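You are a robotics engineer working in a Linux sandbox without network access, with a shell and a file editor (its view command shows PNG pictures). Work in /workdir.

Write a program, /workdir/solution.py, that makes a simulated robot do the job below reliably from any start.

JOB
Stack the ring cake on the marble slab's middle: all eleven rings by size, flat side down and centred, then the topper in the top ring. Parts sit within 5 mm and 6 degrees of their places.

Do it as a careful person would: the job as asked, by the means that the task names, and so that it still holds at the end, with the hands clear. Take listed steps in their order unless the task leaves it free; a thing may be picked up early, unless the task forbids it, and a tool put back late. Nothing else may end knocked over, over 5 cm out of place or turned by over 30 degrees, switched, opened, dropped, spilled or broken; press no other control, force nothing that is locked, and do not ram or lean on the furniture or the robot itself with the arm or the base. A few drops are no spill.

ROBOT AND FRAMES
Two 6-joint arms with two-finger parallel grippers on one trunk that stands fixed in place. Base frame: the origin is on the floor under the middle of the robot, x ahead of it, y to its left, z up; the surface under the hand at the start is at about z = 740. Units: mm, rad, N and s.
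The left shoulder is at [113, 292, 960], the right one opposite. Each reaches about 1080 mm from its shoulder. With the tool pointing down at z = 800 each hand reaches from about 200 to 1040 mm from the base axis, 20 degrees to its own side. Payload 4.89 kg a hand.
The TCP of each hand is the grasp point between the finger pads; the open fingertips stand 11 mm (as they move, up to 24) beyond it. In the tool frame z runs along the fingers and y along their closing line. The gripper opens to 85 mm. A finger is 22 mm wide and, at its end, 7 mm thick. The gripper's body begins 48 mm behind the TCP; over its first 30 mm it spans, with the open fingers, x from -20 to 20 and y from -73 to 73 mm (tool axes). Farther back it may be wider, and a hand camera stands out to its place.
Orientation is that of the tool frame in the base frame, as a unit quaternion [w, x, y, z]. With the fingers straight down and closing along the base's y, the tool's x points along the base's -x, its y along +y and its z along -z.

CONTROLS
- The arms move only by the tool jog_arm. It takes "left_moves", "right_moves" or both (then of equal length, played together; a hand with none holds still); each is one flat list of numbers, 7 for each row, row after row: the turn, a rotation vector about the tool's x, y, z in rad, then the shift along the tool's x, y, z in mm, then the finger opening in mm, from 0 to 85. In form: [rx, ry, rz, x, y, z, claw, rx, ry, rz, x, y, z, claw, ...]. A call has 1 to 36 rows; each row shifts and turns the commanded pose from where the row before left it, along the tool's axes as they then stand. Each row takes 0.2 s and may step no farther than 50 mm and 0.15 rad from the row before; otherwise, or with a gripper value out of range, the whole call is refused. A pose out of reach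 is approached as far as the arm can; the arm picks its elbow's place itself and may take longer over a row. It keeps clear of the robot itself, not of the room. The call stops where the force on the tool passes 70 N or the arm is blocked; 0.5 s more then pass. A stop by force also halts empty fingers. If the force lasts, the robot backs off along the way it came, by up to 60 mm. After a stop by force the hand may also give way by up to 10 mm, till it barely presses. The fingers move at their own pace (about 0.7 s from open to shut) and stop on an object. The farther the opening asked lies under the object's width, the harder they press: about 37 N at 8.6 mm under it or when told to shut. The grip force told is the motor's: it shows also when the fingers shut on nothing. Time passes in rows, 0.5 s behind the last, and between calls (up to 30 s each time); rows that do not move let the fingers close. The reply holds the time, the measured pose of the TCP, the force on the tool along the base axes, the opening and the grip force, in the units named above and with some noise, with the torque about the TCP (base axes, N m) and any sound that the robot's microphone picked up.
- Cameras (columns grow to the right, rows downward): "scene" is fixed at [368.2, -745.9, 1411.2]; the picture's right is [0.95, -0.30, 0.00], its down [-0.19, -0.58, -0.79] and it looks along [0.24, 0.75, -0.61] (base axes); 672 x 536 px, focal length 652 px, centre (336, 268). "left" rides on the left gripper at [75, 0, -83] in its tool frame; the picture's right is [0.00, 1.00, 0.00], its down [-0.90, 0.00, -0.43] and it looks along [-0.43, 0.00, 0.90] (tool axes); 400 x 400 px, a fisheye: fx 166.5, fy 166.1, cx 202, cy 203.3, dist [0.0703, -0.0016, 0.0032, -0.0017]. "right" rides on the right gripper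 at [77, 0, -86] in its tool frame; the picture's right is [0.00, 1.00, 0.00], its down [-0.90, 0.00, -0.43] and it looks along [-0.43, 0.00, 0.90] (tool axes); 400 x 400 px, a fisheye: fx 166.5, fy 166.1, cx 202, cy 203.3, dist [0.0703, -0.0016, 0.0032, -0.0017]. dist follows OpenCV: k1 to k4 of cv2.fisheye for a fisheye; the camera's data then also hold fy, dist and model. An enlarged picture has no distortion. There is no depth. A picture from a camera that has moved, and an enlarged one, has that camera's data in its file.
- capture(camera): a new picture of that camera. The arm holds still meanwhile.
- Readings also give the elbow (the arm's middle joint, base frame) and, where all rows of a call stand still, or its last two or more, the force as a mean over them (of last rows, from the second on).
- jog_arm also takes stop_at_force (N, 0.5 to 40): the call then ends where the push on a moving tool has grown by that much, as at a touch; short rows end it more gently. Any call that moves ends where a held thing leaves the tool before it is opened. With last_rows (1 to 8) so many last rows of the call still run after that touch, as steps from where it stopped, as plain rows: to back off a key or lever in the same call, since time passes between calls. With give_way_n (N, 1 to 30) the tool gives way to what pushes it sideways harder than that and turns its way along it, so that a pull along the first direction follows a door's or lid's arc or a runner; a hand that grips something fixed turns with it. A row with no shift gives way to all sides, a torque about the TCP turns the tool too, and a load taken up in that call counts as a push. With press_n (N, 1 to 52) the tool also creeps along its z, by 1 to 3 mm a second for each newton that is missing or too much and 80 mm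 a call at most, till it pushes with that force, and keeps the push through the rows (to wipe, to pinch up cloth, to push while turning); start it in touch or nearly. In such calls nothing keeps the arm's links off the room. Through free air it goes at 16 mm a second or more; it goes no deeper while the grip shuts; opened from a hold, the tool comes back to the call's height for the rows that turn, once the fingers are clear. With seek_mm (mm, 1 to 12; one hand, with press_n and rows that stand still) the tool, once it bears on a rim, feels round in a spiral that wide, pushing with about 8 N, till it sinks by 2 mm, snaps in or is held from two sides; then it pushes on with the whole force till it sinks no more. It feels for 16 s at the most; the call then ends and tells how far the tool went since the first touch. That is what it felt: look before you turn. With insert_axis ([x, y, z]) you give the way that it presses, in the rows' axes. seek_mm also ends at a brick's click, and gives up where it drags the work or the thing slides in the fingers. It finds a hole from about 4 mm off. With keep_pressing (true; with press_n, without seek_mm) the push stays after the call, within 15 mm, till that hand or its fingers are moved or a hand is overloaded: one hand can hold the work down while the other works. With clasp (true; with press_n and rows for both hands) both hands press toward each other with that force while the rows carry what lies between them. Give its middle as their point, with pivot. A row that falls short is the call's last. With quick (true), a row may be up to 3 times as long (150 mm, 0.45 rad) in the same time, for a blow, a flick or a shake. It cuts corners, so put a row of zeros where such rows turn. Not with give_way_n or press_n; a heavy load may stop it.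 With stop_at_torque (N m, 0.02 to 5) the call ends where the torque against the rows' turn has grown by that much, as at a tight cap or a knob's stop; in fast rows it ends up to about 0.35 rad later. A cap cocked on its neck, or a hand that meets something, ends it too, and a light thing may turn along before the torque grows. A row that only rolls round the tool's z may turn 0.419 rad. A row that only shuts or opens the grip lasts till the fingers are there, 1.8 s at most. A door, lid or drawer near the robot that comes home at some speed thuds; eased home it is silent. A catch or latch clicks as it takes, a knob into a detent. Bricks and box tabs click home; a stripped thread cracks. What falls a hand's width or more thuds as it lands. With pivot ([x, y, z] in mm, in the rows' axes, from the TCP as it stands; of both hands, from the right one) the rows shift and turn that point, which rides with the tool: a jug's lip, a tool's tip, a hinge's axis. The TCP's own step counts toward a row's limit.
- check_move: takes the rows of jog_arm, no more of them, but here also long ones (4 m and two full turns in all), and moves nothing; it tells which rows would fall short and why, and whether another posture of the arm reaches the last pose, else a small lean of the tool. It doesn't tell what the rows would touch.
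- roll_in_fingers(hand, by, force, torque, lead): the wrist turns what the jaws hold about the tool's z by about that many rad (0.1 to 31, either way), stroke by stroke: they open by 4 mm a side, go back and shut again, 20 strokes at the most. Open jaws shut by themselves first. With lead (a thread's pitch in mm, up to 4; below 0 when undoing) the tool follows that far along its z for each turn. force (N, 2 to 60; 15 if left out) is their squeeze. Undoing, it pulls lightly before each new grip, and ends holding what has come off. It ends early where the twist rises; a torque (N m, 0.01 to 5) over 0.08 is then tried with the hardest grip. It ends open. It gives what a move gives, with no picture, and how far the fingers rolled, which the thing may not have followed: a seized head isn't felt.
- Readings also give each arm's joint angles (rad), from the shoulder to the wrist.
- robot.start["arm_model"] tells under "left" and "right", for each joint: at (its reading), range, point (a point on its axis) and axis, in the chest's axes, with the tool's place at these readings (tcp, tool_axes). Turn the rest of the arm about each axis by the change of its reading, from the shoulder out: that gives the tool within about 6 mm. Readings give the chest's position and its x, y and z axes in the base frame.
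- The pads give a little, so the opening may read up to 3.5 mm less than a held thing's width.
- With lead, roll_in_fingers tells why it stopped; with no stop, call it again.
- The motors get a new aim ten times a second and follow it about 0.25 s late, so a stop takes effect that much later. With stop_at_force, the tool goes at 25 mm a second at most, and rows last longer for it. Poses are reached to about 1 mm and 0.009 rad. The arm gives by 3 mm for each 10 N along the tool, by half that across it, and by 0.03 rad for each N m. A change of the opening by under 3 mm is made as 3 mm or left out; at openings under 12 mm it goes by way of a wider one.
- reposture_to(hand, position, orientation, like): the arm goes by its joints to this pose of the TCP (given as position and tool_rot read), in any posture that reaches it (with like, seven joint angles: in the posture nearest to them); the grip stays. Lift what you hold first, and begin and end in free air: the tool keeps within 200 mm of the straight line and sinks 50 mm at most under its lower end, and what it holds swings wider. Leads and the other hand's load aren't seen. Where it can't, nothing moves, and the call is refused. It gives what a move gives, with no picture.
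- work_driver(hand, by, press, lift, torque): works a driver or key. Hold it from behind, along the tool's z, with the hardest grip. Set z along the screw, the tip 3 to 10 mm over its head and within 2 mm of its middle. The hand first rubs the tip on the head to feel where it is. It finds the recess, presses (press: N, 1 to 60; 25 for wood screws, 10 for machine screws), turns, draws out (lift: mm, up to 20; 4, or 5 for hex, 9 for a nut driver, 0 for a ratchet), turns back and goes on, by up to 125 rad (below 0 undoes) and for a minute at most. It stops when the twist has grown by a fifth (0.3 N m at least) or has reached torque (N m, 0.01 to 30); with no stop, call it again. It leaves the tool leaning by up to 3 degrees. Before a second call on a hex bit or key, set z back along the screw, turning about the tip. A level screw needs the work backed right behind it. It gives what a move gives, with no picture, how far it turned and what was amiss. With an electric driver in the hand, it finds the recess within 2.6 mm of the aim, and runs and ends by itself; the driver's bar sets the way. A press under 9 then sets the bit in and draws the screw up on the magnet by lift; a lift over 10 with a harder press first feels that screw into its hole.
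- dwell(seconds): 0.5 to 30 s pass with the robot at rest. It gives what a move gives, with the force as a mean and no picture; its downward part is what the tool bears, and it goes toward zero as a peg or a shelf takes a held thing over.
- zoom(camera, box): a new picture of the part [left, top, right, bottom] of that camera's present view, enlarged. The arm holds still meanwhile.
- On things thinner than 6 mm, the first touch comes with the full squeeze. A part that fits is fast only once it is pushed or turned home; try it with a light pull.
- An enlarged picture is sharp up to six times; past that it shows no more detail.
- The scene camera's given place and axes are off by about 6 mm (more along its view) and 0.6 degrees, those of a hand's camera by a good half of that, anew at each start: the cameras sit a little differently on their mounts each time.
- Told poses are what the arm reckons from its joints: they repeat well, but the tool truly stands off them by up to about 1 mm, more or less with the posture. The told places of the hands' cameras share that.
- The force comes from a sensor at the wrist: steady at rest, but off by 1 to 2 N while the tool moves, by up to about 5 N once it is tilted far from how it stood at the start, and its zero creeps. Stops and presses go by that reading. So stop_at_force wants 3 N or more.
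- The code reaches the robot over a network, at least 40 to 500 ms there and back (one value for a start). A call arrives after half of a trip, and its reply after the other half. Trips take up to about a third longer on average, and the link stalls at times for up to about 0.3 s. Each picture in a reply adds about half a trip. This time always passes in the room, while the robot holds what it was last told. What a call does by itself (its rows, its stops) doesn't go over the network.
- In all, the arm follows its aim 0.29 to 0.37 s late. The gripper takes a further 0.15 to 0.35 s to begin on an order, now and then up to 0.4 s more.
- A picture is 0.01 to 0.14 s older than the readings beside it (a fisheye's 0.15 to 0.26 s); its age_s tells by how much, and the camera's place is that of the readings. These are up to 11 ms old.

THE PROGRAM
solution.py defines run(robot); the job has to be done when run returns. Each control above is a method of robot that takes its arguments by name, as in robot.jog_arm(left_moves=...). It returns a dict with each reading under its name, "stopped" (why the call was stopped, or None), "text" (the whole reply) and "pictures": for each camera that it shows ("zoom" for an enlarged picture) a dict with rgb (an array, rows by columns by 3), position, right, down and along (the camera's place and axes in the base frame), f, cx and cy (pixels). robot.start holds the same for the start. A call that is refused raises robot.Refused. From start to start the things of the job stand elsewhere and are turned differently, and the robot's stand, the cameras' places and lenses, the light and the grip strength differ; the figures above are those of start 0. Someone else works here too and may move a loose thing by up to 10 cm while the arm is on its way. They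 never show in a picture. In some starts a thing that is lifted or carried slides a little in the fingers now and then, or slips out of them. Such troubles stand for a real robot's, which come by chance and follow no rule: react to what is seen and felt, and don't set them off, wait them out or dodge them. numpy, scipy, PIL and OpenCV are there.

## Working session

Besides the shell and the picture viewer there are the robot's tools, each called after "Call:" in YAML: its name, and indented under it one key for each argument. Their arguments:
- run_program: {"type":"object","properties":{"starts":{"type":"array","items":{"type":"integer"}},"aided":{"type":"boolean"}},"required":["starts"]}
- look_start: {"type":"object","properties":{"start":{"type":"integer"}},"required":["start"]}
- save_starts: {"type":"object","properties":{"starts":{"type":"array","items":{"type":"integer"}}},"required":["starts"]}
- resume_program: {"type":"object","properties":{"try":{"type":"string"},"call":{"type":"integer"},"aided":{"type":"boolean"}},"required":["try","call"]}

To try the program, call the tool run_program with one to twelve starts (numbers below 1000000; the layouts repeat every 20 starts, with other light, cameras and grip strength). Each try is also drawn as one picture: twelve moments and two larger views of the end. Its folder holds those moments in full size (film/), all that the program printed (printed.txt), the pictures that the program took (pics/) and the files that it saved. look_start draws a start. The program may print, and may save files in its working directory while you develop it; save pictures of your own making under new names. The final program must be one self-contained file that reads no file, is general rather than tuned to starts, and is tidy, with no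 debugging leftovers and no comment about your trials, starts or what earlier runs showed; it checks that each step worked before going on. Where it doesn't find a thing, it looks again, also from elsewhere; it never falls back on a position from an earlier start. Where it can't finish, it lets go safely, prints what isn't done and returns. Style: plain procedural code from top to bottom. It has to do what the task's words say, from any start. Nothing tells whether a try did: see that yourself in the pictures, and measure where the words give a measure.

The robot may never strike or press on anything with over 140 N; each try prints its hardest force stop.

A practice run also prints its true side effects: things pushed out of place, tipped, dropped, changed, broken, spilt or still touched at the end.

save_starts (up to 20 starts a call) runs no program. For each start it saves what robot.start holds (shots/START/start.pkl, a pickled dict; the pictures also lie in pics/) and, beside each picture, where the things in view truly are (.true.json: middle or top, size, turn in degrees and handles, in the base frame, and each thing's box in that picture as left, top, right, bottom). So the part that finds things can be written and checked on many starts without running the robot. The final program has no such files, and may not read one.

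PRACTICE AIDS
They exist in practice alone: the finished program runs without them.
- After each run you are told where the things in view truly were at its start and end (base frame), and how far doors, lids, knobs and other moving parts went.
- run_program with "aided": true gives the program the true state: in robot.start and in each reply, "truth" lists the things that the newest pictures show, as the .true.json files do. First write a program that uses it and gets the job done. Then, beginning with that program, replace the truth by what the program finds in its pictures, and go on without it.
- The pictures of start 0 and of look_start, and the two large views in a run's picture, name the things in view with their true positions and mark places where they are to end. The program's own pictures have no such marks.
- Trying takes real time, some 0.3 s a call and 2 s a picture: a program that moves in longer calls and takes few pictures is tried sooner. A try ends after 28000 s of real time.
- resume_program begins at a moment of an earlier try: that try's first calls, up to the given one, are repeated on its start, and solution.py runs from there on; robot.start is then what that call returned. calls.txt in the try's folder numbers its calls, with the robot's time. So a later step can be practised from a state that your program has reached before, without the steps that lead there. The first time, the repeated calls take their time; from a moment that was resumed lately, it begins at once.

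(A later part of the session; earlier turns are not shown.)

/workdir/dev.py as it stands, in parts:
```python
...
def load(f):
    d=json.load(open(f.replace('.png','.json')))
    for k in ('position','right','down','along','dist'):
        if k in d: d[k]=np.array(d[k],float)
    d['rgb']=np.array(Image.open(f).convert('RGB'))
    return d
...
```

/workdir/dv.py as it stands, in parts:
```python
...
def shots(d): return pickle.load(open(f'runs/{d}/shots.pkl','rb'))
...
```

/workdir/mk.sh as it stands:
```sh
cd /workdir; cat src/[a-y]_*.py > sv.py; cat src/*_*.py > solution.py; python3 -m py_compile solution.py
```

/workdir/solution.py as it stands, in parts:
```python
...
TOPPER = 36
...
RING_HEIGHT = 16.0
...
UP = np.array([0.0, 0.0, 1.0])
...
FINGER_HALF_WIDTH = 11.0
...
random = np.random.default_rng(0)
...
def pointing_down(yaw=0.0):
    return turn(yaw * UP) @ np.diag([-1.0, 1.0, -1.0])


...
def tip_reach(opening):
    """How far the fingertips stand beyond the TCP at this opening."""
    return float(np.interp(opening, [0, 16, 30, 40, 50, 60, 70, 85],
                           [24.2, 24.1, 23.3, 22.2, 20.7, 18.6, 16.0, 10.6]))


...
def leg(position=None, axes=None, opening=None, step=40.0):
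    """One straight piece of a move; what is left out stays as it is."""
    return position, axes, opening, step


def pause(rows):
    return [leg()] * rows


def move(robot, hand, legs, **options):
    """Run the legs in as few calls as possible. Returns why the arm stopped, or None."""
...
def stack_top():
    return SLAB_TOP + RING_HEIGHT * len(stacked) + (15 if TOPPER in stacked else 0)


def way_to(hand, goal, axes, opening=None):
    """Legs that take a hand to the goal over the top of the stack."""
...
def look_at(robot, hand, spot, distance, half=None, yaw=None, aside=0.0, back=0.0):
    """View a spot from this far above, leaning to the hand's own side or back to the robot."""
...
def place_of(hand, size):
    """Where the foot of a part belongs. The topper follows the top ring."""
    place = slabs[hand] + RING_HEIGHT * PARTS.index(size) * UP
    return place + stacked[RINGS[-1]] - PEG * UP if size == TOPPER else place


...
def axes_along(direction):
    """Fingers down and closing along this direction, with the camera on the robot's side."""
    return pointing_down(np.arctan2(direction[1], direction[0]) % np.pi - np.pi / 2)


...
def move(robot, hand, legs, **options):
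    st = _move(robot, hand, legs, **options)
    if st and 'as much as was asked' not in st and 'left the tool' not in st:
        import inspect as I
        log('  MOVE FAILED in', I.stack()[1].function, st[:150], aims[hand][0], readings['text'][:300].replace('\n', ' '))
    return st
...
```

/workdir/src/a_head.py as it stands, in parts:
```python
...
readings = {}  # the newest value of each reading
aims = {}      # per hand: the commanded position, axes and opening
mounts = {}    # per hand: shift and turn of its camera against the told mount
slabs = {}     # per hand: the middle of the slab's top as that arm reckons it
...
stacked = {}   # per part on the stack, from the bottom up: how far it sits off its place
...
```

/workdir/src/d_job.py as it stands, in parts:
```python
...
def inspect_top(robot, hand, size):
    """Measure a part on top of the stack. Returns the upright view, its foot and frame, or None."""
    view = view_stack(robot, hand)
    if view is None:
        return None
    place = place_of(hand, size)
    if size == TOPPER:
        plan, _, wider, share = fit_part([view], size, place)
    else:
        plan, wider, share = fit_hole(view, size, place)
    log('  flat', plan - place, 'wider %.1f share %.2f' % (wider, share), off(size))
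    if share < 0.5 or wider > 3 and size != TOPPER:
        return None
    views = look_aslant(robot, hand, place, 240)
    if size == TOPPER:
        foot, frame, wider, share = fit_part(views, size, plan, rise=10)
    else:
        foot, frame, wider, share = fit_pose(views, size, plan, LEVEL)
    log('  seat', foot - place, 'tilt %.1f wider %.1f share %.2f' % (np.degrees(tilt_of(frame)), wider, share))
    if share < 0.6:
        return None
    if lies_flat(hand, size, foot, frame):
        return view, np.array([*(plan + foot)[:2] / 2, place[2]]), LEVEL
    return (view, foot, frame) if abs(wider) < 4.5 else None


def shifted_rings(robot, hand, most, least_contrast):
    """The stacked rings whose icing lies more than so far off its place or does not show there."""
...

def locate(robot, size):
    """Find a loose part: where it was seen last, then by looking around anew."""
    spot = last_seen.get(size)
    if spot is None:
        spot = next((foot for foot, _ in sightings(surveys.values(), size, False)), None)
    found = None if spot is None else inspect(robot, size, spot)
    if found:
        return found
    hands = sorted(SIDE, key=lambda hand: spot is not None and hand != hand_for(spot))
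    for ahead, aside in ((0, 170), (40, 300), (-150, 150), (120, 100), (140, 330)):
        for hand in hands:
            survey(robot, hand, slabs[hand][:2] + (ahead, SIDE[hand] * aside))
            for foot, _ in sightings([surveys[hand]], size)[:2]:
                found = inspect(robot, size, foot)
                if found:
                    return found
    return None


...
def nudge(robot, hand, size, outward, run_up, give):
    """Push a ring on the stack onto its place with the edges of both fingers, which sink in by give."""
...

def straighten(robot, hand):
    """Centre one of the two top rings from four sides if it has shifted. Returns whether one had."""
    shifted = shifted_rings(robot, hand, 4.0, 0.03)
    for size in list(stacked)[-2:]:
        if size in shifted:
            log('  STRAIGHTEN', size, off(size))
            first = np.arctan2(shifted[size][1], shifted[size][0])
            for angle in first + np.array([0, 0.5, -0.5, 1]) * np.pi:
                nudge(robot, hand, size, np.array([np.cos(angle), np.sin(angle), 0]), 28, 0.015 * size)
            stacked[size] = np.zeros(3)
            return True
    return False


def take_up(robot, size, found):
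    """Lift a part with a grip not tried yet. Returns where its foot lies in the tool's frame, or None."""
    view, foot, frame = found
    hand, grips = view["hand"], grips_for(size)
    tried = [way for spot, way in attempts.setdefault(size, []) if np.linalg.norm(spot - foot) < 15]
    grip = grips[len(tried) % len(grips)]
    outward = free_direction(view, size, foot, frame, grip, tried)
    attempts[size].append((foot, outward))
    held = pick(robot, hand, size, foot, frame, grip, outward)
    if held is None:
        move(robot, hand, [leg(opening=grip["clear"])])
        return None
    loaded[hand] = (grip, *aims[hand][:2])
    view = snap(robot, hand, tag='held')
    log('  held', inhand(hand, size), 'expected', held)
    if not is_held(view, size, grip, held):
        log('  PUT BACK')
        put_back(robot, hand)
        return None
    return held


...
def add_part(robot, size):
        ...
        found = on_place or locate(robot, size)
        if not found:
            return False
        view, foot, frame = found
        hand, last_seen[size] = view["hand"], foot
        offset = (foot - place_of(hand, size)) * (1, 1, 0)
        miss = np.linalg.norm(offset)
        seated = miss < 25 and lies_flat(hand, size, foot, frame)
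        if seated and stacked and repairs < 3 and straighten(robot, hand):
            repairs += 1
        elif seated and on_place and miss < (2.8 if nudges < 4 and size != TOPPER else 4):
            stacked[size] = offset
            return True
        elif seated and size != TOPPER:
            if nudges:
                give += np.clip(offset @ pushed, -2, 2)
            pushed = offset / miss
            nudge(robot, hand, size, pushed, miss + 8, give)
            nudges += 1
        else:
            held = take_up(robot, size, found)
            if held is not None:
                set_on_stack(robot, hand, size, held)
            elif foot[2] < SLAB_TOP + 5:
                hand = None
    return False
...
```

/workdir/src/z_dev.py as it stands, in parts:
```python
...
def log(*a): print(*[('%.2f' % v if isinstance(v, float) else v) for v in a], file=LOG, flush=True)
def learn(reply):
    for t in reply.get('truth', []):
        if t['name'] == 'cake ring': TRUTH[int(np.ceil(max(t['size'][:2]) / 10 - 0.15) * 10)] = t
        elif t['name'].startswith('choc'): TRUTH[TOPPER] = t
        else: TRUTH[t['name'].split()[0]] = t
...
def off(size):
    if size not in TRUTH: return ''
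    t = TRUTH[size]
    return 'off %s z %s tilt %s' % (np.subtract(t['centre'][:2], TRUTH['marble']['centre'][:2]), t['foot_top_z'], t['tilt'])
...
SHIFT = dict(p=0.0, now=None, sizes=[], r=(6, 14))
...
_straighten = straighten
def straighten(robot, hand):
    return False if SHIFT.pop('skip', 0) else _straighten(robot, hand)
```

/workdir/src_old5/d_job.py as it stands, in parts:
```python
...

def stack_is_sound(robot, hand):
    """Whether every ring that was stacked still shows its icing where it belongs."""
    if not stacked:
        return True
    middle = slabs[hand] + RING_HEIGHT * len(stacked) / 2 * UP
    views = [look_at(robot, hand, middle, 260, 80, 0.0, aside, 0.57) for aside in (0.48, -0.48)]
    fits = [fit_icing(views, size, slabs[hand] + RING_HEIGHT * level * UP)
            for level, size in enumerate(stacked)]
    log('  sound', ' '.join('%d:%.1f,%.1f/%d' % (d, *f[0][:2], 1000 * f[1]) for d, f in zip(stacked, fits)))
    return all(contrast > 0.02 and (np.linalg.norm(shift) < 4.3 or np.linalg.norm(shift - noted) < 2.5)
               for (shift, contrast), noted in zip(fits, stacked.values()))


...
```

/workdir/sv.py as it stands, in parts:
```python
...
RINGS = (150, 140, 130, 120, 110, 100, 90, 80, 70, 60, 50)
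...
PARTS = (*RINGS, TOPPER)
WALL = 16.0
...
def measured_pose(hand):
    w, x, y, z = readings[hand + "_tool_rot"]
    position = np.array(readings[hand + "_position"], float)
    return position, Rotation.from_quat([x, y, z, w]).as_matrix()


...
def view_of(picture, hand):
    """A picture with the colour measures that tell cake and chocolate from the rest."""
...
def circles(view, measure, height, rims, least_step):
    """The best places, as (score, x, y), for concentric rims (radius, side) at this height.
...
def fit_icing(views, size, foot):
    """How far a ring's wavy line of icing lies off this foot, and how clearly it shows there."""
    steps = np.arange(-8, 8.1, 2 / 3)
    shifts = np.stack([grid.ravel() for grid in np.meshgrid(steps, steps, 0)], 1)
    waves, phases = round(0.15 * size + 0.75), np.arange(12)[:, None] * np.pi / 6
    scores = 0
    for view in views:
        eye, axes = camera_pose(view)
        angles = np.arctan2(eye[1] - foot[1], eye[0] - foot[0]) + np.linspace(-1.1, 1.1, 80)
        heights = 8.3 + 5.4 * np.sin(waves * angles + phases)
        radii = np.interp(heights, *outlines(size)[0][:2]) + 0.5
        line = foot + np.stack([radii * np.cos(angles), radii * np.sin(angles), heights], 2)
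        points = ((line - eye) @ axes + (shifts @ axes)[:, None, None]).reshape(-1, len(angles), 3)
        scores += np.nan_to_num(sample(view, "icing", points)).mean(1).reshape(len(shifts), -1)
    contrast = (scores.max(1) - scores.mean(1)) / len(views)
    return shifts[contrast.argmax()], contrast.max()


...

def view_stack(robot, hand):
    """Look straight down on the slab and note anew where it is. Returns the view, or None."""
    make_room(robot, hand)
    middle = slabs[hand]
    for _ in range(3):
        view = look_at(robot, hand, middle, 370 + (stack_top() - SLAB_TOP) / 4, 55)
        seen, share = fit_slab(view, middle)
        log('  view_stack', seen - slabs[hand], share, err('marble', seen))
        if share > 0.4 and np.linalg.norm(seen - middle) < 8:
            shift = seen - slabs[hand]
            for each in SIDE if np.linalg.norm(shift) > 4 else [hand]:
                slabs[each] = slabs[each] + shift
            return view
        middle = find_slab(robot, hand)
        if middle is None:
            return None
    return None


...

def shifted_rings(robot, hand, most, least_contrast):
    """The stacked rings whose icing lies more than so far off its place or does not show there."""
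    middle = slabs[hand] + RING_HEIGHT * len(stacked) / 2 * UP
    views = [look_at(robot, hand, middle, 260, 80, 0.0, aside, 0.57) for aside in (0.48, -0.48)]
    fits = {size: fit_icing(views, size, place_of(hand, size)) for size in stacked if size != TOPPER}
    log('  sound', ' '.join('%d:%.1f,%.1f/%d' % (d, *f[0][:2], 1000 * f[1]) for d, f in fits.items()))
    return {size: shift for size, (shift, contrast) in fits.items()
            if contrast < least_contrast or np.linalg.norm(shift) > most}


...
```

```bash
cd /workdir; cat > rs.py <<'EOF'
"""rs.py run shot-tag-index  ->  prints python that restores the program's state (dev only)"""
import pickle,sys,numpy as np
S=pickle.load(open(f'runs/{sys.argv[1]}/shots.pkl','rb'))
if len(sys.argv)<3:
    print(' '.join(f"{i}:{s['tag'].split('/')[-1][:9]}" for i,s in enumerate(S))); sys.exit()
k=int(sys.argv[2]); print("def restore(robot):\n    readings.update(robot.start)")
for h in ('left','right'):
    s=[s for s in S[:k+1] if s['hand']==h][-1]
    print(f"    mounts['{h}']=np.array({s['mount'].tolist()}); slabs['{h}']=np.array({s['slab'].tolist()})")
    print(f"    aims['{h}']=(*measured_pose('{h}'),85.0)")
s=S[k]; h=s['hand']
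print(f"    aims['{h}']=(np.array({s['aim'][0].tolist()}),np.array({s['aim'][1].tolist()}),{s['aim'][2]})")
print("    stacked.update({"+','.join(f"{d}:np.array({v.tolist()})" for d,v in s['stacked'].items())+"})")
print("""def tell(robot, tag, sizes):
    learn(robot.capture(camera='scene')); m=np.array(TRUTH['marble']['centre'])
    print(tag, '; '.join('%d %s y%d t%d'%(d,np.array(TRUTH[d]['centre'])-m,TRUTH[d]['yaw'],TRUTH[d]['tilt']) for d in sizes))""")
EOF
python3 rs.py 063_start116 | cut -c1-900; python3 - <<'EOF'
for r,n in (('063_start116',132),('063_start114',115)):
    L=[l.split() for l in open(f'/workdir/runs/{r}/calls.txt')]
    print(r,sum(l[3] in('zoom','capture') for l in L[:n])-1, L[n-1], L[n])
EOF
```

```text
0:find_slab 1:calibrate 2:calibrate 3:calibrate 4:survey 5:find_slab 6:calibrate 7:calibrate 8:calibrate 9:survey 10:inspect 11:look_asla 12:look_asla 13:last 14:held 15:over 16:view_stac 17:look_asla 18:look_asla 19:inspect 20:look_asla 21:look_asla 22:last 23:held 24:over 25:view_stac 26:look_asla 27:look_asla 28:inspect 29:look_asla 30:look_asla 31:last 32:held 33:over 34:view_stac 35:look_asla 36:look_asla 37:shifted_r 38:shifted_r 39:view_stac 40:look_asla 41:look_asla 42:shifted_r 43:shifted_r 44:view_stac 45:inspect 46:inspect 47:look_asla 48:look_asla 49:survey 50:inspect 51:look_asla 52:look_asla 53:survey 54:inspect 55:look_asla 56:look_asla 57:survey 58:inspect 59:inspect 60:look_asla 61:look_asla 62:inspect 63:inspect 64:look_asla 65:look_asla 66:survey 67:inspect 68:look_asla 69:look_asla 70:inspect 71:survey 72:inspect 73:inspect 74:look_asla 75:look_asla 76:survey 77:inspe
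063_start116 43 ['132', '291.0', 's', 'zoom'] ['133', '294.1', 's', 'jog_arm']
063_start114 38 ['115', '228.3', 's', 'zoom'] ['116', '231.5', 's', 'jog_arm']
```

```bash
cd /workdir; sh mk.sh; python3 rs.py 063_start116 43 >> solution.py; cat >> solution.py <<'EOF'
def run(robot):
    restore(robot); hand='left'; size=140
    first=np.arctan2(2/3,-16/3)
    for angle in first + np.array([0, 0.5, -0.5, 1]) * np.pi:
        outward=np.array([np.cos(angle), np.sin(angle), 0]); run_up=28; give=0.015*size
        opening = 16.0
        distance = np.sqrt(size ** 2 - opening ** 2) / 2 + FINGER_HALF_WIDTH
        touch = place_of(hand, size) + distance * outward + (4 + tip_reach(opening)) * UP
        start = touch + run_up * outward
        above = np.array([*start[:2], stack_top() + 55])
        move(robot, hand, way_to(hand, above, axes_along(np.cross(UP, outward)), opening) + pause(1))
        move(robot, hand, [leg(start, step=5)], stop_at_force=4)
        tell(robot,'down %s'%outward,(150,140,130))
        move(robot, hand, [leg(touch - give * outward, step=2), leg()], stop_at_force=6)
        tell(robot,'pushed',(150,140,130))
        clear = aims[hand][0] + 6 * outward
        move(robot, hand, [leg(clear), leg([*clear[:2], above[2]], step=15)])
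        tell(robot,'up',(150,140,130))
EOF
```

```text
(no output)
```

Call:
resume_program:
  try: "063_start116"
  call: 132
  aided: true

```text
start 116: the program ran to its end; ended at 344 s after 28 calls; force stops 0; side effects: none; picture: runs/064_start116/film.png
truly, at the start (base frame, mm): marble cake slab middle [577.0, 41.0, 749.0], turned -91.0 degrees; cake ring middle [696.0, 384.0, 752.0], turned 88.0 degrees; cake ring middle [692.0, -332.0, 752.0], turned 128.0 degrees; cake ring middle [568.0, 258.0, 752.0], turned 168.0 degrees; cake ring middle [568.0, -187.0, 752.0], turned -152.0 degrees; cake ring middle [714.0, -183.0, 752.0], turned -112.0 degrees; cake ring middle [715.0, 233.0, 752.0], turned -72.0 degrees; cake ring middle [556.0, -360.0, 752.0], turned -32.0 degrees; cake ring middle [551.0, 418.0, 752.0], turned 8.0 degrees; cake ring middle [696.0, 384.0, 752.0], turned 48.0 degrees; cake ring middle [692.0, -332.0, 752.0], turned 88.0 degrees; cake ring middle [568.0, 258.0, 752.0], turned 128.0 degrees; chocolate topper middle [509.0, -274.0, 765.0], turned 88.0 degrees; grey baking sheet middle [636.0, 326.0, 744.0], turned -92.0 degrees; black baking sheet middle [635.0, -263.0, 744.0], turned -92.0 degrees; ring cake leaflet middle [918.0, 8.0, 873.0], turned -88.0 degrees
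truly, at the end (base frame, mm): marble cake slab middle [577.0, 41.0, 749.0], turned -91.0 degrees; cake ring middle [575.0, 41.0, 766.0], turned 88.0 degrees; cake ring middle [609.0, 103.0, 774.0], turned 128.0 degrees; cake ring middle [631.0, 255.0, 761.0], turned -98.0 degrees; cake ring middle [568.0, -187.0, 752.0], turned -152.0 degrees; cake ring middle [714.0, -183.0, 752.0], turned -112.0 degrees; cake ring middle [731.0, 249.0, 752.0], turned -84.0 degrees; cake ring middle [556.0, -360.0, 752.0], turned -32.0 degrees; cake ring middle [551.0, 420.0, 752.0], turned 8.0 degrees; cake ring middle [696.0, 385.0, 752.0], turned 48.0 degrees; cake ring middle [692.0, -332.0, 752.0], turned 88.0 degrees; cake ring middle [540.0, 286.0, 752.0], turned 145.0 degrees; chocolate topper middle [509.0, -274.0, 765.0], turned 88.0 degrees; ring cake leaflet middle [918.0, 8.0, 873.0], turned -88.0 degrees; black baking sheet middle [635.0, -263.0, 744.0], turned -92.0 degrees; grey baking sheet middle [636.0, 328.0, 744.0], turned -92.0 degrees
down [-1.   0.1  0. ] 150 [ 2.  0. 17.] y88 t0; 140 [-5.  0. 33.] y127 t0; 130 [ 5. -5. 49.] y170 t0
pushed 150 [ 2.  0. 17.] y88 t0; 140 [ 1. -1. 33.] y127 t0; 130 [11. -6. 49.] y170 t0
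up 150 [ 2.  0. 17.] y88 t0; 140 [ 1. -1. 33.] y127 t0; 130 [11. -6. 49.] y170 t0
down [-0.1 -1.   0. ] 150 [ 2.  0. 17.] y88 t0; 140 [ 1. -1. 33.] y127 t0; 130 [11. -6. 49.] y170 t0
pushed 150 [ 2.  0. 17.] y88 t0; 140 [40. 60. 25.] y132 t22; 130 [ 54. 212.  12.] y-98 t8
up 150 [ 2.  0. 17.] y88 t0; 140 [40. 60. 25.] y132 t22; 130 [ 54. 212.  12.] y-98 t8
down [0.1 1.  0. ] 150 [ 2.  0. 17.] y88 t0; 140 [40. 60. 25.] y132 t22; 130 [ 54. 212.  12.] y-98 t8
pushed 150 [ 2.  0. 17.] y88 t0; 140 [40. 60. 25.] y132 t22; 130 [ 54. 212.  12.] y-98 t8
up 150 [ 2.  0. 17.] y88 t0; 140 [40. 60. 25.] y132 t22; 130 [ 54. 212.  12.] y-98 t8
down [ 1.  -0.1  0. ] 150 [ 2.  0. 17.] y88 t0; 140 [40. 60. 25.] y132 t22; 130 [ 54. 212.  12.] y-98 t8
pushed 150 [-2.  0. 16.] y88 t1; 140 [31. 63. 23.] y129 t22; 130 [ 54. 213.  12.] y-98 t8
up 150 [-2.  0. 17.] y88 t0; 140 [32. 62. 25.] y128 t22; 130 [ 54. 214.  12.] y-98 t8
```

```bash
cd /workdir; cat > exp_push.py <<'EOF'
def pos(size): return np.array([*np.subtract(TRUTH[size]['centre'],TRUTH['marble']['centre'])[:2],0.0])
def push(robot,hand,size,frm,to,how,opening):
    outward=(frm-to)/np.linalg.norm(frm-to); run_up=np.linalg.norm(frm-to)+7; give=0.015*size
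    if how=='side':
        distance=np.sqrt(size**2-opening**2)/2+FINGER_HALF_WIDTH; axes=axes_along(np.cross(UP,outward))
    else:
        distance=(size-opening)/2; axes=axes_along(outward)
    touch=place_of(hand,size)+to+distance*outward+(4+tip_reach(opening))*UP
    start=touch+run_up*outward; above=np.array([*start[:2],stack_top()+55])
    move(robot,hand,[leg(above,axes,opening)]+pause(1))
    a=move(robot,hand,[leg(start,step=5)],stop_at_force=4)
    b=a or move(robot,hand,[leg(touch-give*outward,step=2),leg()],stop_at_force=6)
    clear=aims[hand][0]+4*outward
    move(robot,hand,[leg(clear),leg([*clear[:2],above[2]],step=15)])
    learn(robot.capture(camera='scene'))
    return 'D' if a else 'P' if b else ''
def run(robot):
    restore(robot); hand='left'; learn(robot.capture(camera='scene'))
    rng=np.random.default_rng(SEED)
    move(robot,hand,way_to(hand,slabs[hand]+120*UP,pointing_down()))
    out=[]
    for k in range(N):
        if np.linalg.norm(pos(130)-pos(140))>3:
            size,to=130,pos(140); 
        else:
            size=140
            while True:
                to=np.array([*rng.uniform(-8,8,2),0])
                if 6<np.linalg.norm(to-pos(140))<14: break
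        before={d:pos(d) for d in (150,140,130)}
        st=push(robot,hand,size,pos(size),to,*((HOW,OPEN) if size==140 else ('pad',50)))
        e=np.linalg.norm(pos(size)-to); m=np.linalg.norm(pos(150)-before[150])
        out.append('%s%.0f%s%s'%('t' if size==130 else '',e,st,'(%.0f)'%m if m>1.5 else ''))
        if e>12 or m>8 or np.linalg.norm(pos(130)-pos(140))>20: break
    print(HOW,OPEN,len(out),' '.join(out))
EOF
sh mk.sh; python3 rs.py 063_start116 43 >> solution.py; cat exp_push.py >> solution.py; echo "HOW,OPEN,N,SEED='pad',50,60,1" >> solution.py
```

```text
(no output)
```

Call:
resume_program:
  try: "063_start116"
  call: 132
  aided: true

```text
start 116: the program ran to its end; ended at 426 s after 62 calls; force stops 0; side effects: none; picture: runs/065_start116/film.png
truly, at the start (base frame, mm): marble cake slab middle [577.0, 41.0, 749.0], turned -91.0 degrees; cake ring middle [696.0, 384.0, 752.0], turned 88.0 degrees; cake ring middle [692.0, -332.0, 752.0], turned 128.0 degrees; cake ring middle [568.0, 258.0, 752.0], turned 168.0 degrees; cake ring middle [568.0, -187.0, 752.0], turned -152.0 degrees; cake ring middle [714.0, -183.0, 752.0], turned -112.0 degrees; cake ring middle [715.0, 233.0, 752.0], turned -72.0 degrees; cake ring middle [556.0, -360.0, 752.0], turned -32.0 degrees; cake ring middle [551.0, 418.0, 752.0], turned 8.0 degrees; cake ring middle [696.0, 384.0, 752.0], turned 48.0 degrees; cake ring middle [692.0, -332.0, 752.0], turned 88.0 degrees; cake ring middle [568.0, 258.0, 752.0], turned 128.0 degrees; chocolate topper middle [509.0, -274.0, 765.0], turned 88.0 degrees; grey baking sheet middle [636.0, 326.0, 744.0], turned -92.0 degrees; black baking sheet middle [635.0, -263.0, 744.0], turned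 -92.0 degrees; ring cake leaflet middle [918.0, 8.0, 873.0], turned -88.0 degrees
truly, at the end (base frame, mm): marble cake slab middle [577.0, 41.0, 749.0], turned -91.0 degrees; cake ring middle [580.0, 39.0, 766.0], turned 89.0 degrees; cake ring middle [562.0, 41.0, 782.0], turned 119.0 degrees; cake ring middle [565.0, 41.0, 798.0], turned 162.0 degrees; cake ring middle [568.0, -187.0, 752.0], turned -152.0 degrees; cake ring middle [714.0, -183.0, 752.0], turned -112.0 degrees; cake ring middle [715.0, 233.0, 752.0], turned -72.0 degrees; cake ring middle [556.0, -360.0, 752.0], turned -32.0 degrees; cake ring middle [551.0, 418.0, 752.0], turned 8.0 degrees; cake ring middle [696.0, 384.0, 752.0], turned 48.0 degrees; cake ring middle [692.0, -332.0, 752.0], turned 88.0 degrees; cake ring middle [568.0, 258.0, 752.0], turned 128.0 degrees; chocolate topper middle [509.0, -274.0, 765.0], turned 88.0 degrees; grey baking sheet middle [636.0, 326.0, 744.0], turned -92.0 degrees; ring cake leaflet middle [918.0, 8.0, 873.0], turned -88.0 degrees; black baking sheet middle [635.0, -263.0, 744.0], turned -92.0 degrees
pad 50 12 t1 2 1 1 0 1 1 1 1 1 1 16(2)
```

```bash
cd /workdir; python3 - <<'EOF'
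s=open('exp_push.py').read()
s=s.replace("        if e>12 or m>8 or np.linalg.norm(pos(130)-pos(140))>20: break\n","""        u=before[size]-to; ph=(np.degrees(np.arctan2(u[1],u[0]))-yaw)%90
        out[-1]+='@%d'%ph
        if e>4 or m>3: out[-1]+='[%s>%s to%s low%s]'%(before[size][:2],pos(size)[:2],to[:2].round(),pos(150)[:2])
        if e>25 or m>12 or np.linalg.norm(pos(130)-pos(140))>20: break
""").replace("before={d:pos(d) for d in (150,140,130)}","before={d:pos(d) for d in (150,140,130)}; yaw=TRUTH[size]['yaw']")
s=s.replace("if 6<np.linalg.norm(to-pos(140))<14: break","if 6<np.linalg.norm(to-pos(140))<max(14,np.linalg.norm(pos(140))): break")
open('exp_push.py','w').write(s)
EOF
sh mk.sh; python3 rs.py 063_start116 43 >> solution.py; cat exp_push.py >> solution.py; echo "HOW,OPEN,N,SEED='pad',50,80,2" >> solution.py
```

```text
(no output)
```

Call:
resume_program:
  try: "063_start116"
  call: 132
  aided: true

```text
start 116: the program ran to its end; ended at 907 s after 290 calls; force stops 0; side effects: none; picture: runs/066_start116/film.png
truly, at the start (base frame, mm): marble cake slab middle [577.0, 41.0, 749.0], turned -91.0 degrees; cake ring middle [696.0, 384.0, 752.0], turned 88.0 degrees; cake ring middle [692.0, -332.0, 752.0], turned 128.0 degrees; cake ring middle [568.0, 258.0, 752.0], turned 168.0 degrees; cake ring middle [568.0, -187.0, 752.0], turned -152.0 degrees; cake ring middle [714.0, -183.0, 752.0], turned -112.0 degrees; cake ring middle [715.0, 233.0, 752.0], turned -72.0 degrees; cake ring middle [556.0, -360.0, 752.0], turned -32.0 degrees; cake ring middle [551.0, 418.0, 752.0], turned 8.0 degrees; cake ring middle [696.0, 384.0, 752.0], turned 48.0 degrees; cake ring middle [692.0, -332.0, 752.0], turned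 88.0 degrees; cake ring middle [568.0, 258.0, 752.0], turned 128.0 degrees; chocolate topper middle [509.0, -274.0, 765.0], turned 88.0 degrees; grey baking sheet middle [636.0, 326.0, 744.0], turned -92.0 degrees; black baking sheet middle [635.0, -263.0, 744.0], turned -92.0 degrees; ring cake leaflet middle [918.0, 8.0, 873.0], turned -88.0 degrees
truly, at the end (base frame, mm): marble cake slab middle [577.0, 41.0, 749.0], turned -91.0 degrees; cake ring middle [578.0, 42.0, 766.0], turned 87.0 degrees; cake ring middle [610.0, 57.0, 782.0], turned -179.0 degrees; cake ring middle [601.0, 56.0, 798.0], turned -143.0 degrees; cake ring middle [568.0, -187.0, 752.0], turned -152.0 degrees; cake ring middle [714.0, -183.0, 752.0], turned -112.0 degrees; cake ring middle [715.0, 233.0, 752.0], turned -72.0 degrees; cake ring middle [556.0, -360.0, 752.0], turned -32.0 degrees; cake ring middle [551.0, 418.0, 752.0], turned 8.0 degrees; cake ring middle [696.0, 384.0, 752.0], turned 48.0 degrees; cake ring middle [692.0, -332.0, 752.0], turned 88.0 degrees; cake ring middle [568.0, 258.0, 752.0], turned 128.0 degrees; chocolate topper middle [509.0, -274.0, 765.0], turned 88.0 degrees; grey baking sheet middle [636.0, 326.0, 744.0], turned -92.0 degrees; black baking sheet middle [635.0, -263.0, 744.0], turned -92.0 degrees; ring cake leaflet middle [918.0, 8.0, 873.0], turned -88.0 degrees
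pad 50 58 t1@73 2@19 1@78 1@23 4@39 2@62 t1@83 0@73 1@55 0@2 2@16 1@50 14D@39[[-2.  7.]>[-2.  7.] to[-6. -6.] low[3. 1.]] 2@83 3@81 1@7 1@35 1@36 1@56 1@84 2@66 1@3 1@8 0@88 1@76 0@61 12D@62[[-8.  5.]>[-8.  5.] to[-6. -7.] low[3. 1.]] 2@76 1@44 1@74 1@18 0@72 1@19 2@87 1@15 t1@50 0@21 1@77 t1@39 1P@50 1@35 1@9 1@72 2@16 1@60 1@67 1@35 1@71 1@87 1@53 1@20 1@85 2@42 2@36 0@12 2@14 0@55 31(2)@45[[-7.  5.]>[33. 16.] to[5. 4.] low[1. 1.]]
```

```bash
cd /workdir; sh mk.sh; cat > t54.py <<'EOF'
import pickle,glob,sys,numpy as np
import sv
from sv import *
sv.log=lambda *a:None
np.set_printoptions(precision=0,suppress=True,linewidth=200)
def wide(views,size,foot,R=20):
    best=[]
    for dx in (-14,0,14):
        for dy in (-14,0,14):
            s,c=fit_icing(views,size,foot+[dx,dy,0]); best.append((c,s+[dx,dy,0]))
    return max(best,key=lambda b:b[0])
for f in sorted(glob.glob('runs/054_*/shots.pkl')+glob.glob('runs/063_*/shots.pkl')):
    S=pickle.load(open(f,'rb')); top=None
    for i,s in enumerate(S[:-1]):
        if s['tag'].endswith('view_stack'): top=s
        if not (s['tag'].split('/')[-1] in('shifted_rings','stack_is_sound') or 'listcomp' in s['tag']) or S[i+1]['tag']!=s['tag'] or not s['stacked']: continue
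        d=list(s['stacked'])[-1]; T=S[i+1]['truth']
        if d==36: continue
        tr=np.subtract(T[d]['centre'],T['marble']['centre']); z=758+16*RINGS.index(d)
        if np.linalg.norm(tr[:2])<5 or np.linalg.norm(tr[:2])>30 or T[d]['tilt']>3: continue
        up=np.subtract(T[PARTS[RINGS.index(d)+1]]['centre'],T['marble']['centre'])
        h=s['hand']; mounts[h]=s['mount']; slabs[h]=s['slab']
        views=[view_of(x['pic'],h) for x in (s,S[i+1])]; foot=np.array([*s['slab'][:2],z])
        c,sh=wide(views,d,foot); s0,c0=fit_icing(views,d,foot)
        v=view_of(top['pic'],top['hand']); mounts[top['hand']]=top['mount']
        cs=circles(v,'warm',z+8,[(d/2-WALL,-1)],0.1)[0]
        print(f[5:17],d,'true',tr[:2],'top',up[:2],'z%d'%(up[2]-tr[2]),'| narrow',s0[:2],'%d'%(1e3*c0),'| wide',sh[:2],'%d'%(1e3*c),'| hole',np.array(cs[1:])-foot[:2],'%.2f'%cs[0])
EOF
python3 t54.py
```

```text
054_start110 140 true [-7.  7.] top [0. 0.] z16 | narrow [-7.  6.] 76 | wide [-7.  6.] 76 | hole [-7.  6.] 0.30
054_start110 50 true [ 9. -4.] top [0. 4.] z29 | narrow [ 8. -5.] 71 | wide [ 9. -5.] 97 | hole [ 0. -8.] 0.51
054_start112 140 true [ 2. -8.] top [-3.  0.] z16 | narrow [ 1. -8.] 81 | wide [ 1. -8.] 83 | hole [ 2. -8.] 0.32
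054_start112 100 true [-1. -7.] top [-2.  2.] z16 | narrow [-1. -8.] 93 | wide [-1. -8.] 93 | hole [ -4. -16.] 0.23
054_start113 140 true [ 2. 12.] top [-2. -1.] z16 | narrow [7. 4.] 16 | wide [ 2. 11.] 56 | hole [ 3. 14.] 0.35
054_start113 150 true [10. 11.] top [20. 18.] z16 | narrow [7. 8.] 14 | wide [10. 11.] 55 | hole [23. 21.] 0.34
063_start114 140 true [9. 8.] top [-2.  0.] z16 | narrow [8. 7.] 24 | wide [9. 7.] 34 | hole [10.  8.] 0.27
063_start114 140 true [-19. -11.] top [0. 3.] z16 | narrow [8. 1.] 10 | wide [-19. -10.] 60 | hole [-19. -11.] 0.49
063_start114 110 true [-12.  -2.] top [ 1. -2.] z16 | narrow [-8.  0.] 27 | wide [-11.   0.] 57 | hole [-7. 43.] 0.26
063_start115 140 true [11.  5.] top [ 1. -2.] z16 | narrow [8. 4.] 28 | wide [9. 5.] 44 | hole [10.  4.] 0.29
063_start115 110 true [-6. 12.] top [-1.  2.] z16 | narrow [-8.  8.] 24 | wide [-8. 11.] 95 | hole [ 5. -0.] 0.20
063_start115 80 true [  8. -15.] top [1. 1.] z16 | narrow [ 7. -8.] 18 | wide [  7. -16.] 75 | hole [  7. -15.] 0.26
063_start116 140 true [-13.   3.] top [-3. -3.] z16 | narrow [8. 1.] 13 | wide [-13.   3.] 73 | hole [-13.   4.] 0.29
063_start116 140 true [-5.  0.] top [ 5. -5.] z16 | narrow [-5.  1.] 81 | wide [-5.  1.] 81 | hole [-4.  0.] 0.28
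```

```bash
cd /workdir; python3 - <<'EOF'
p='src/c_see.py'; s=open(p).read()
s=s.replace("steps = np.arange(-8, 8.1, 2 / 3)\n","steps = np.arange(-24.0, 25)\n")
open(p,'w').write(s)
EOF
sh mk.sh; cat > t55.py <<'EOF'
import pickle,glob,sys,numpy as np,time,collections
import sv
from sv import *
sv.log=lambda *a:None
np.set_printoptions(precision=0,suppress=True,linewidth=200)
res=collections.defaultdict(list); t0=time.time(); n=0
for f in sorted(sum([glob.glob(f'runs/{r}_*/shots.pkl') for r in sys.argv[1:]],[])):
    S=pickle.load(open(f,'rb'))
    for i,s in enumerate(S[:-1]):
        if s['tag'].split('/')[-1] not in('shifted_rings','stack_is_sound') or S[i+1]['tag']!=s['tag'] or not s['stacked']: continue
        T=S[i+1]['truth']; h=s['hand']; mounts[h]=s['mount']; slabs[h]=s['slab']
        views=[view_of(x['pic'],h) for x in (s,S[i+1])]
        L=[d for d in s['stacked'] if d!=36]
        for d in (L if len(L)==11 else L[-2:]):
            tr=np.subtract(T[d]['centre'],T['marble']['centre']); z=758+16*RINGS.index(d)
            if np.linalg.norm(tr[:2])>24 or T[d]['tilt']>3 or abs(tr[2]+749-8-z)>3: continue
            sh,c=fit_icing(views,d,np.array([*s['slab'][:2],z])); n+=1
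            e=np.linalg.norm(sh[:2]-tr[:2]); res[d].append((e,c))
            if e>2.5 or c<0.035: print(f[5:17],i,len(L),d,'true',tr[:2],'got',sh[:2],'%d'%(1e3*c))
for d in RINGS:
    a=np.array(res[d]); print(d,len(a),'err mean %.1f contrast min %d med %d'%(np.median(a[:,0]),1e3*a[:,1].min(),1e3*np.median(a[:,1])))
print((time.time()-t0)/n)
EOF
python3 t55.py 054 063
```

```text
054_start110 39 2 150 true [0. 1.] got [-1.  0.] 31
063_start114 37 2 140 true [9. 8.] got [9. 7.] 32
063_start114 100 3 140 true [11.  7.] got [13.  3.] 22
063_start116 37 2 150 true [ 1. -1.] got [ 1. -1.] 20
063_start116 42 2 150 true [2. 0.] got [2. 0.] 33
150 27 err mean 1.4 contrast min 20 med 57
140 20 err mean 1.0 contrast min 22 med 78
130 9 err mean 1.0 contrast min 70 med 83
120 16 err mean 1.4 contrast min 41 med 87
110 19 err mean 1.4 contrast min 59 med 97
100 9 err mean 1.0 contrast min 82 med 92
90 10 err mean 1.4 contrast min 86 med 99
80 10 err mean 1.4 contrast min 77 med 98
70 9 err mean 1.4 contrast min 93 med 97
60 7 err mean 1.0 contrast min 91 med 95
50 3 err mean 1.0 contrast min 97 med 101
0.108135676212448
```

```bash
cd /workdir; python3 - <<'EOF'
p='src/d_job.py'; s=open(p).read()
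def put(name, nxt, new):
    global s
    a=s.index('def '+name+'('); b=s.index(nxt, a+5); s=s[:a]+new+s[b:]
put('shifted_rings', 'def locate', '''def shifted_rings(robot, hand, sizes, most):
    """How far these rings lie off their places, for those that are off by more than most.

    A ring whose icing does not show has slid under the one above, away from the robot.
    """
    middle = slabs[hand] + RING_HEIGHT * len(stacked) / 2 * UP
    views = [look_at(robot, hand, middle, 260, 80, 0.0, aside, 0.57) for aside in (0.48, -0.48)]
    fits = {size: fit_icing(views, size, place_of(hand, size)) for size in sizes}
    log('  sound', ' '.join('%d:%.0f,%.0f/%d' % (d, *f[0][:2], 1000 * f[1]) for d, f in fits.items()))
    return {size: shift if contrast > 0.028 else np.array([22.0, 0.0, 0.0])
            for size, (shift, contrast) in fits.items() if np.linalg.norm(shift) > most}


''')
put('nudge', 'def take_up', '''def nudge(robot, hand, size, offset, top_offset, give):
    """Slide a ring of the stack onto its place with the pad of one finger, which sinks in by give.

    The other finger goes into the hole of the topmost ring, or beyond a small one.
    """
    miss = np.linalg.norm(offset)
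    outward, start = offset / miss, size / 2 + miss + 5
    opening = min(85, start - top_offset @ outward - 7) if PARTS[len(stacked)] >= 70 else 85
    centre = place_of(hand, size) - opening / 2 * outward + (4 + tip_reach(opening)) * UP
    above = np.array([*(centre + start * outward)[:2], stack_top() + 55])
    move(robot, hand, way_to(hand, above, axes_along(outward), opening) + pause(1))
    if not move(robot, hand, [leg(centre + start * outward, step=5)], stop_at_force=4):
        move(robot, hand, [leg(centre + (size / 2 - give) * outward, step=2), leg()], stop_at_force=8)
    log('  nudged', readings['stopped'], readings[hand + '_ft_force'])
    clear = aims[hand][0] + 3 * outward
    move(robot, hand, [leg(clear), leg([*clear[:2], above[2]], step=15)])


def straighten(robot, hand, top_offset):
    """Push back a ring that has shifted under the topmost part. Returns whether there was one."""
    shifted = stacked and shifted_rings(robot, hand, list(stacked)[-2:], 4.5)
    if shifted:
        size = max(shifted)
        log('  STRAIGHTEN', size, off(size))
        nudge(robot, hand, size, shifted[size], top_offset, 0.015 * size)
        stacked[size] = np.zeros(3)
    return bool(shifted)


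''')
s=s.replace("wider > 3 and size != TOPPER","wider > 6 and size != TOPPER")
s=s.replace("if seated and stacked and repairs < 3 and straighten(robot, hand):","if seated and repairs < 4 and straighten(robot, hand, offset):")
s=s.replace("nudge(robot, hand, size, pushed, miss + 8, give)","nudge(robot, hand, size, offset, offset, give)")
open(p,'w').write(s)
p='src/z_dev.py'; s=open(p).read()
s=s.replace("def straighten(robot, hand):","def straighten(robot, hand, o):").replace("_straighten(robot, hand)\n","_straighten(robot, hand, o)\n")
open(p,'w').write(s)
EOF
sh mk.sh; cat >> solution.py <<'EOF'
SHIFT['sizes']=[140,110,80,60]; SHIFT['r']=(6,20)
EOF
```

```text
(no output)
```

Call:
run_program:
  starts: [114,115,116,117]
  aided: true

```text
start 114: the program ran to its end; ended at 899 s after 452 calls; force stops 0; side effects: none; picture: runs/067_start114/film.png
truly, at the start (base frame, mm): marble cake slab middle [575.0, -65.0, 749.0], turned -83.0 degrees; cake ring middle [698.0, 272.0, 752.0], turned 89.0 degrees; cake ring middle [698.0, -421.0, 752.0], turned 130.0 degrees; cake ring middle [572.0, 143.0, 752.0], turned 169.0 degrees; cake ring middle [568.0, -281.0, 752.0], turned -150.0 degrees; cake ring middle [714.0, -271.0, 752.0], turned -110.0 degrees; cake ring middle [740.0, 118.0, 752.0], turned 97.0 degrees; cake ring middle [563.0, -455.0, 752.0], turned -30.0 degrees; cake ring middle [528.0, 294.0, 752.0], turned -93.0 degrees; cake ring middle [698.0, 272.0, 752.0], turned 49.0 degrees; cake ring middle [698.0, -421.0, 752.0], turned 90.0 degrees; cake ring middle [572.0, 143.0, 752.0], turned 129.0 degrees; chocolate topper middle [513.0, -371.0, 765.0], turned 90.0 degrees; black baking sheet middle [638.0, -355.0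, 744.0], turned -90.0 degrees; grey baking sheet middle [639.0, 212.0, 744.0], turned -91.0 degrees
truly, at the end (base frame, mm): marble cake slab middle [575.0, -65.0, 749.0], turned -83.0 degrees; cake ring middle [575.0, -66.0, 766.0], turned 89.0 degrees; cake ring middle [574.0, -67.0, 782.0], turned 131.0 degrees; cake ring middle [576.0, -65.0, 798.0], turned 171.0 degrees; cake ring middle [573.0, -65.0, 814.0], turned -150.0 degrees; cake ring middle [713.0, -270.0, 752.0], turned -110.0 degrees; cake ring middle [576.0, -66.0, 830.0], turned 97.0 degrees; cake ring middle [563.0, -455.0, 752.0], turned -30.0 degrees; cake ring middle [528.0, 294.0, 752.0], turned -93.0 degrees; cake ring middle [698.0, 272.0, 752.0], turned 49.0 degrees; cake ring middle [698.0, -421.0, 752.0], turned 90.0 degrees; cake ring middle [572.0, 143.0, 752.0], turned 129.0 degrees; chocolate topper middle [513.0, -371.0, 765.0], turned 90.0 degrees; black baking sheet middle [638.0, -355.0, 744.0], turned -90.0 degrees; grey baking sheet middle [639.0, 212.0, 744.0], turned -91.0 degrees
Not finished: a part could not be found or seated. Not stacked: 100 mm ring, 90 mm ring, 80 mm ring, 70 mm ring, 60 mm ring, 50 mm ring, topper.

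start 115: the program ran to its end; ended at 926 s after 422 calls; force stops 0; side effects: none; picture: runs/067_start115/film.png
truly, at the start (base frame, mm): marble cake slab middle [745.0, 39.0, 749.0], turned -95.0 degrees; cake ring middle [849.0, 377.0, 752.0], turned 90.0 degrees; cake ring middle [848.0, -321.0, 752.0], turned 130.0 degrees; cake ring middle [725.0, 246.0, 752.0], turned 170.0 degrees; cake ring middle [718.0, -181.0, 752.0], turned -150.0 degrees; cake ring middle [864.0, -171.0, 752.0], turned -110.0 degrees; cake ring middle [873.0, 227.0, 752.0], turned -70.0 degrees; cake ring middle [713.0, -355.0, 752.0], turned -30.0 degrees; cake ring middle [703.0, 406.0, 752.0], turned 10.0 degrees; cake ring middle [849.0, 377.0, 752.0], turned 50.0 degrees; cake ring middle [848.0, -321.0, 752.0], turned 90.0 degrees; cake ring middle [725.0, 246.0, 752.0], turned 130.0 degrees; chocolate topper middle [663.0, -271.0, 765.0], turned 90.0 degrees; grey baking sheet middle [791.0, 317.0, 744.0], turned -90.0 degrees; black baking sheet middle [788.0, -255.0, 744.0], turned -90.0 degrees
truly, at the end (base frame, mm): marble cake slab middle [745.0, 39.0, 749.0], turned -95.0 degrees; cake ring middle [747.0, 40.0, 766.0], turned 90.0 degrees; cake ring middle [743.0, 39.0, 782.0], turned 129.0 degrees; cake ring middle [746.0, 41.0, 798.0], turned 170.0 degrees; cake ring middle [745.0, 37.0, 814.0], turned -151.0 degrees; cake ring middle [745.0, 40.0, 830.0], turned -113.0 degrees; cake ring middle [746.0, 41.0, 846.0], turned -74.0 degrees; cake ring middle [746.0, 38.0, 862.0], turned -31.0 degrees; cake ring middle [744.0, 44.0, 878.0], turned 9.0 degrees; cake ring middle [739.0, 58.0, 894.0], turned 48.0 degrees; cake ring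 middle [848.0, -321.0, 752.0], turned 90.0 degrees; cake ring middle [725.0, 246.0, 752.0], turned 130.0 degrees; chocolate topper middle [663.0, -271.0, 765.0], turned 90.0 degrees; grey baking sheet middle [791.0, 317.0, 744.0], turned -90.0 degrees; black baking sheet middle [788.0, -255.0, 744.0], turned -90.0 degrees
Not finished: a part could not be found or seated. Not stacked: 70 mm ring, 60 mm ring, 50 mm ring, topper.

start 116: the program ran to its end; ended at 979 s after 510 calls; force stops 0; side effects: none; picture: runs/067_start116/film.png
truly, at the start (base frame, mm): marble cake slab middle [577.0, 41.0, 749.0], turned -91.0 degrees; cake ring middle [696.0, 384.0, 752.0], turned 88.0 degrees; cake ring middle [692.0, -332.0, 752.0], turned 128.0 degrees; cake ring middle [568.0, 258.0, 752.0], turned 168.0 degrees; cake ring middle [568.0, -187.0, 752.0], turned -152.0 degrees; cake ring middle [714.0, -183.0, 752.0], turned -112.0 degrees; cake ring middle [715.0, 233.0, 752.0], turned -72.0 degrees; cake ring middle [556.0, -360.0, 752.0], turned -32.0 degrees; cake ring middle [551.0, 418.0, 752.0], turned 8.0 degrees; cake ring middle [696.0, 384.0, 752.0], turned 48.0 degrees; cake ring middle [692.0, -332.0, 752.0], turned 88.0 degrees; cake ring middle [568.0, 258.0, 752.0], turned 128.0 degrees; chocolate topper middle [509.0, -274.0, 765.0], turned 88.0 degrees; grey baking sheet middle [636.0, 326.0, 744.0], turned -92.0 degrees; black baking sheet middle [635.0, -263.0, 744.0], turned -92.0 degrees; ring cake leaflet middle [918.0, 8.0, 873.0], turned -88.0 degrees
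truly, at the end (base frame, mm): marble cake slab middle [577.0, 41.0, 749.0], turned -91.0 degrees; cake ring middle [574.0, 36.0, 766.0], turned 90.0 degrees; cake ring middle [712.0, 89.0, 758.0], turned 166.0 degrees; cake ring middle [581.0, 38.0, 782.0], turned 131.0 degrees; cake ring middle [568.0, -187.0, 752.0], turned -152.0 degrees; cake ring middle [714.0, -183.0, 752.0], turned -112.0 degrees; cake ring middle [715.0, 233.0, 752.0], turned -72.0 degrees; cake ring middle [556.0, -360.0, 752.0], turned -32.0 degrees; cake ring middle [551.0, 418.0, 752.0], turned 8.0 degrees; cake ring middle [696.0, 384.0, 752.0], turned 48.0 degrees; cake ring middle [692.0, -332.0, 752.0], turned 88.0 degrees; cake ring middle [568.0, 258.0, 752.0], turned 128.0 degrees; chocolate topper middle [509.0, -274.0, 765.0], turned 88.0 degrees; grey baking sheet middle [636.0, 326.0, 744.0], turned -92.0 degrees; black baking sheet middle [635.0, -263.0, 744.0], turned -92.0 degrees; yellow prep bowl middle [546.0, -713.0, 764.0], turned 90.0 degrees
Not finished: a part could not be found or seated. Not stacked: 130 mm ring, 120 mm ring, 110 mm ring, 100 mm ring, 90 mm ring, 80 mm ring, 70 mm ring, 60 mm ring, 50 mm ring, topper.

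start 117: the program ran to its end; ended at 1090 s after 560 calls; force stops 0; side effects: none; picture: runs/067_start117/film.png
truly, at the start (base frame, mm): marble cake slab middle [741.0, -19.0, 749.0], turned -89.0 degrees; cake ring middle [846.0, 319.0, 752.0], turned 87.0 degrees; cake ring middle [848.0, -371.0, 752.0], turned 130.0 degrees; cake ring middle [715.0, 196.0, 752.0], turned 167.0 degrees; cake ring middle [718.0, -231.0, 752.0], turned -150.0 degrees; cake ring middle [864.0, -221.0, 752.0], turned -110.0 degrees; cake ring middle [862.0, 168.0, 752.0], turned -73.0 degrees; cake ring middle [713.0, -405.0, 752.0], turned -30.0 degrees; cake ring middle [702.0, 357.0, 752.0], turned 7.0 degrees; cake ring middle [846.0, 319.0, 752.0], turned 47.0 degrees; cake ring middle [848.0, -371.0, 752.0], turned 90.0 degrees; cake ring middle [715.0, 196.0, 752.0], turned 127.0 degrees; chocolate topper middle [663.0, -321.0, 765.0], turned 90.0 degrees; black baking sheet middle [788.0, -305.0, 744.0], turned -90.0 degrees; grey baking sheet middle [785.0, 262.0, 744.0], turned -93.0 degrees
truly, at the end (base frame, mm): marble cake slab middle [741.0, -19.0, 749.0], turned -89.0 degrees; cake ring middle [737.0, -21.0, 766.0], turned 88.0 degrees; cake ring middle [859.0, -369.0, 752.0], turned 132.0 degrees; cake ring middle [831.0, 1.0, 769.0], turned 157.0 degrees; cake ring middle [718.0, -231.0, 752.0], turned -150.0 degrees; cake ring middle [864.0, -221.0, 752.0], turned -110.0 degrees; cake ring middle [862.0, 168.0, 752.0], turned -73.0 degrees; cake ring middle [713.0, -405.0, 752.0], turned -30.0 degrees; cake ring middle [687.0, 310.0, 752.0], turned 7.0 degrees; cake ring middle [836.0, 326.0, 752.0], turned 46.0 degrees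; cake ring middle [850.0, -370.0, 752.0], turned 89.0 degrees; cake ring middle [715.0, 196.0, 752.0], turned 127.0 degrees; chocolate topper middle [663.0, -321.0, 765.0], turned 90.0 degrees; black baking sheet middle [788.0, -305.0, 744.0], turned -90.0 degrees; grey baking sheet middle [785.0, 262.0, 744.0], turned -93.0 degrees
Not finished: a part could not be found or seated. Not stacked: 130 mm ring, 120 mm ring, 110 mm ring, 100 mm ring, 90 mm ring, 80 mm ring, 70 mm ring, 60 mm ring, 50 mm ring, topper.
```

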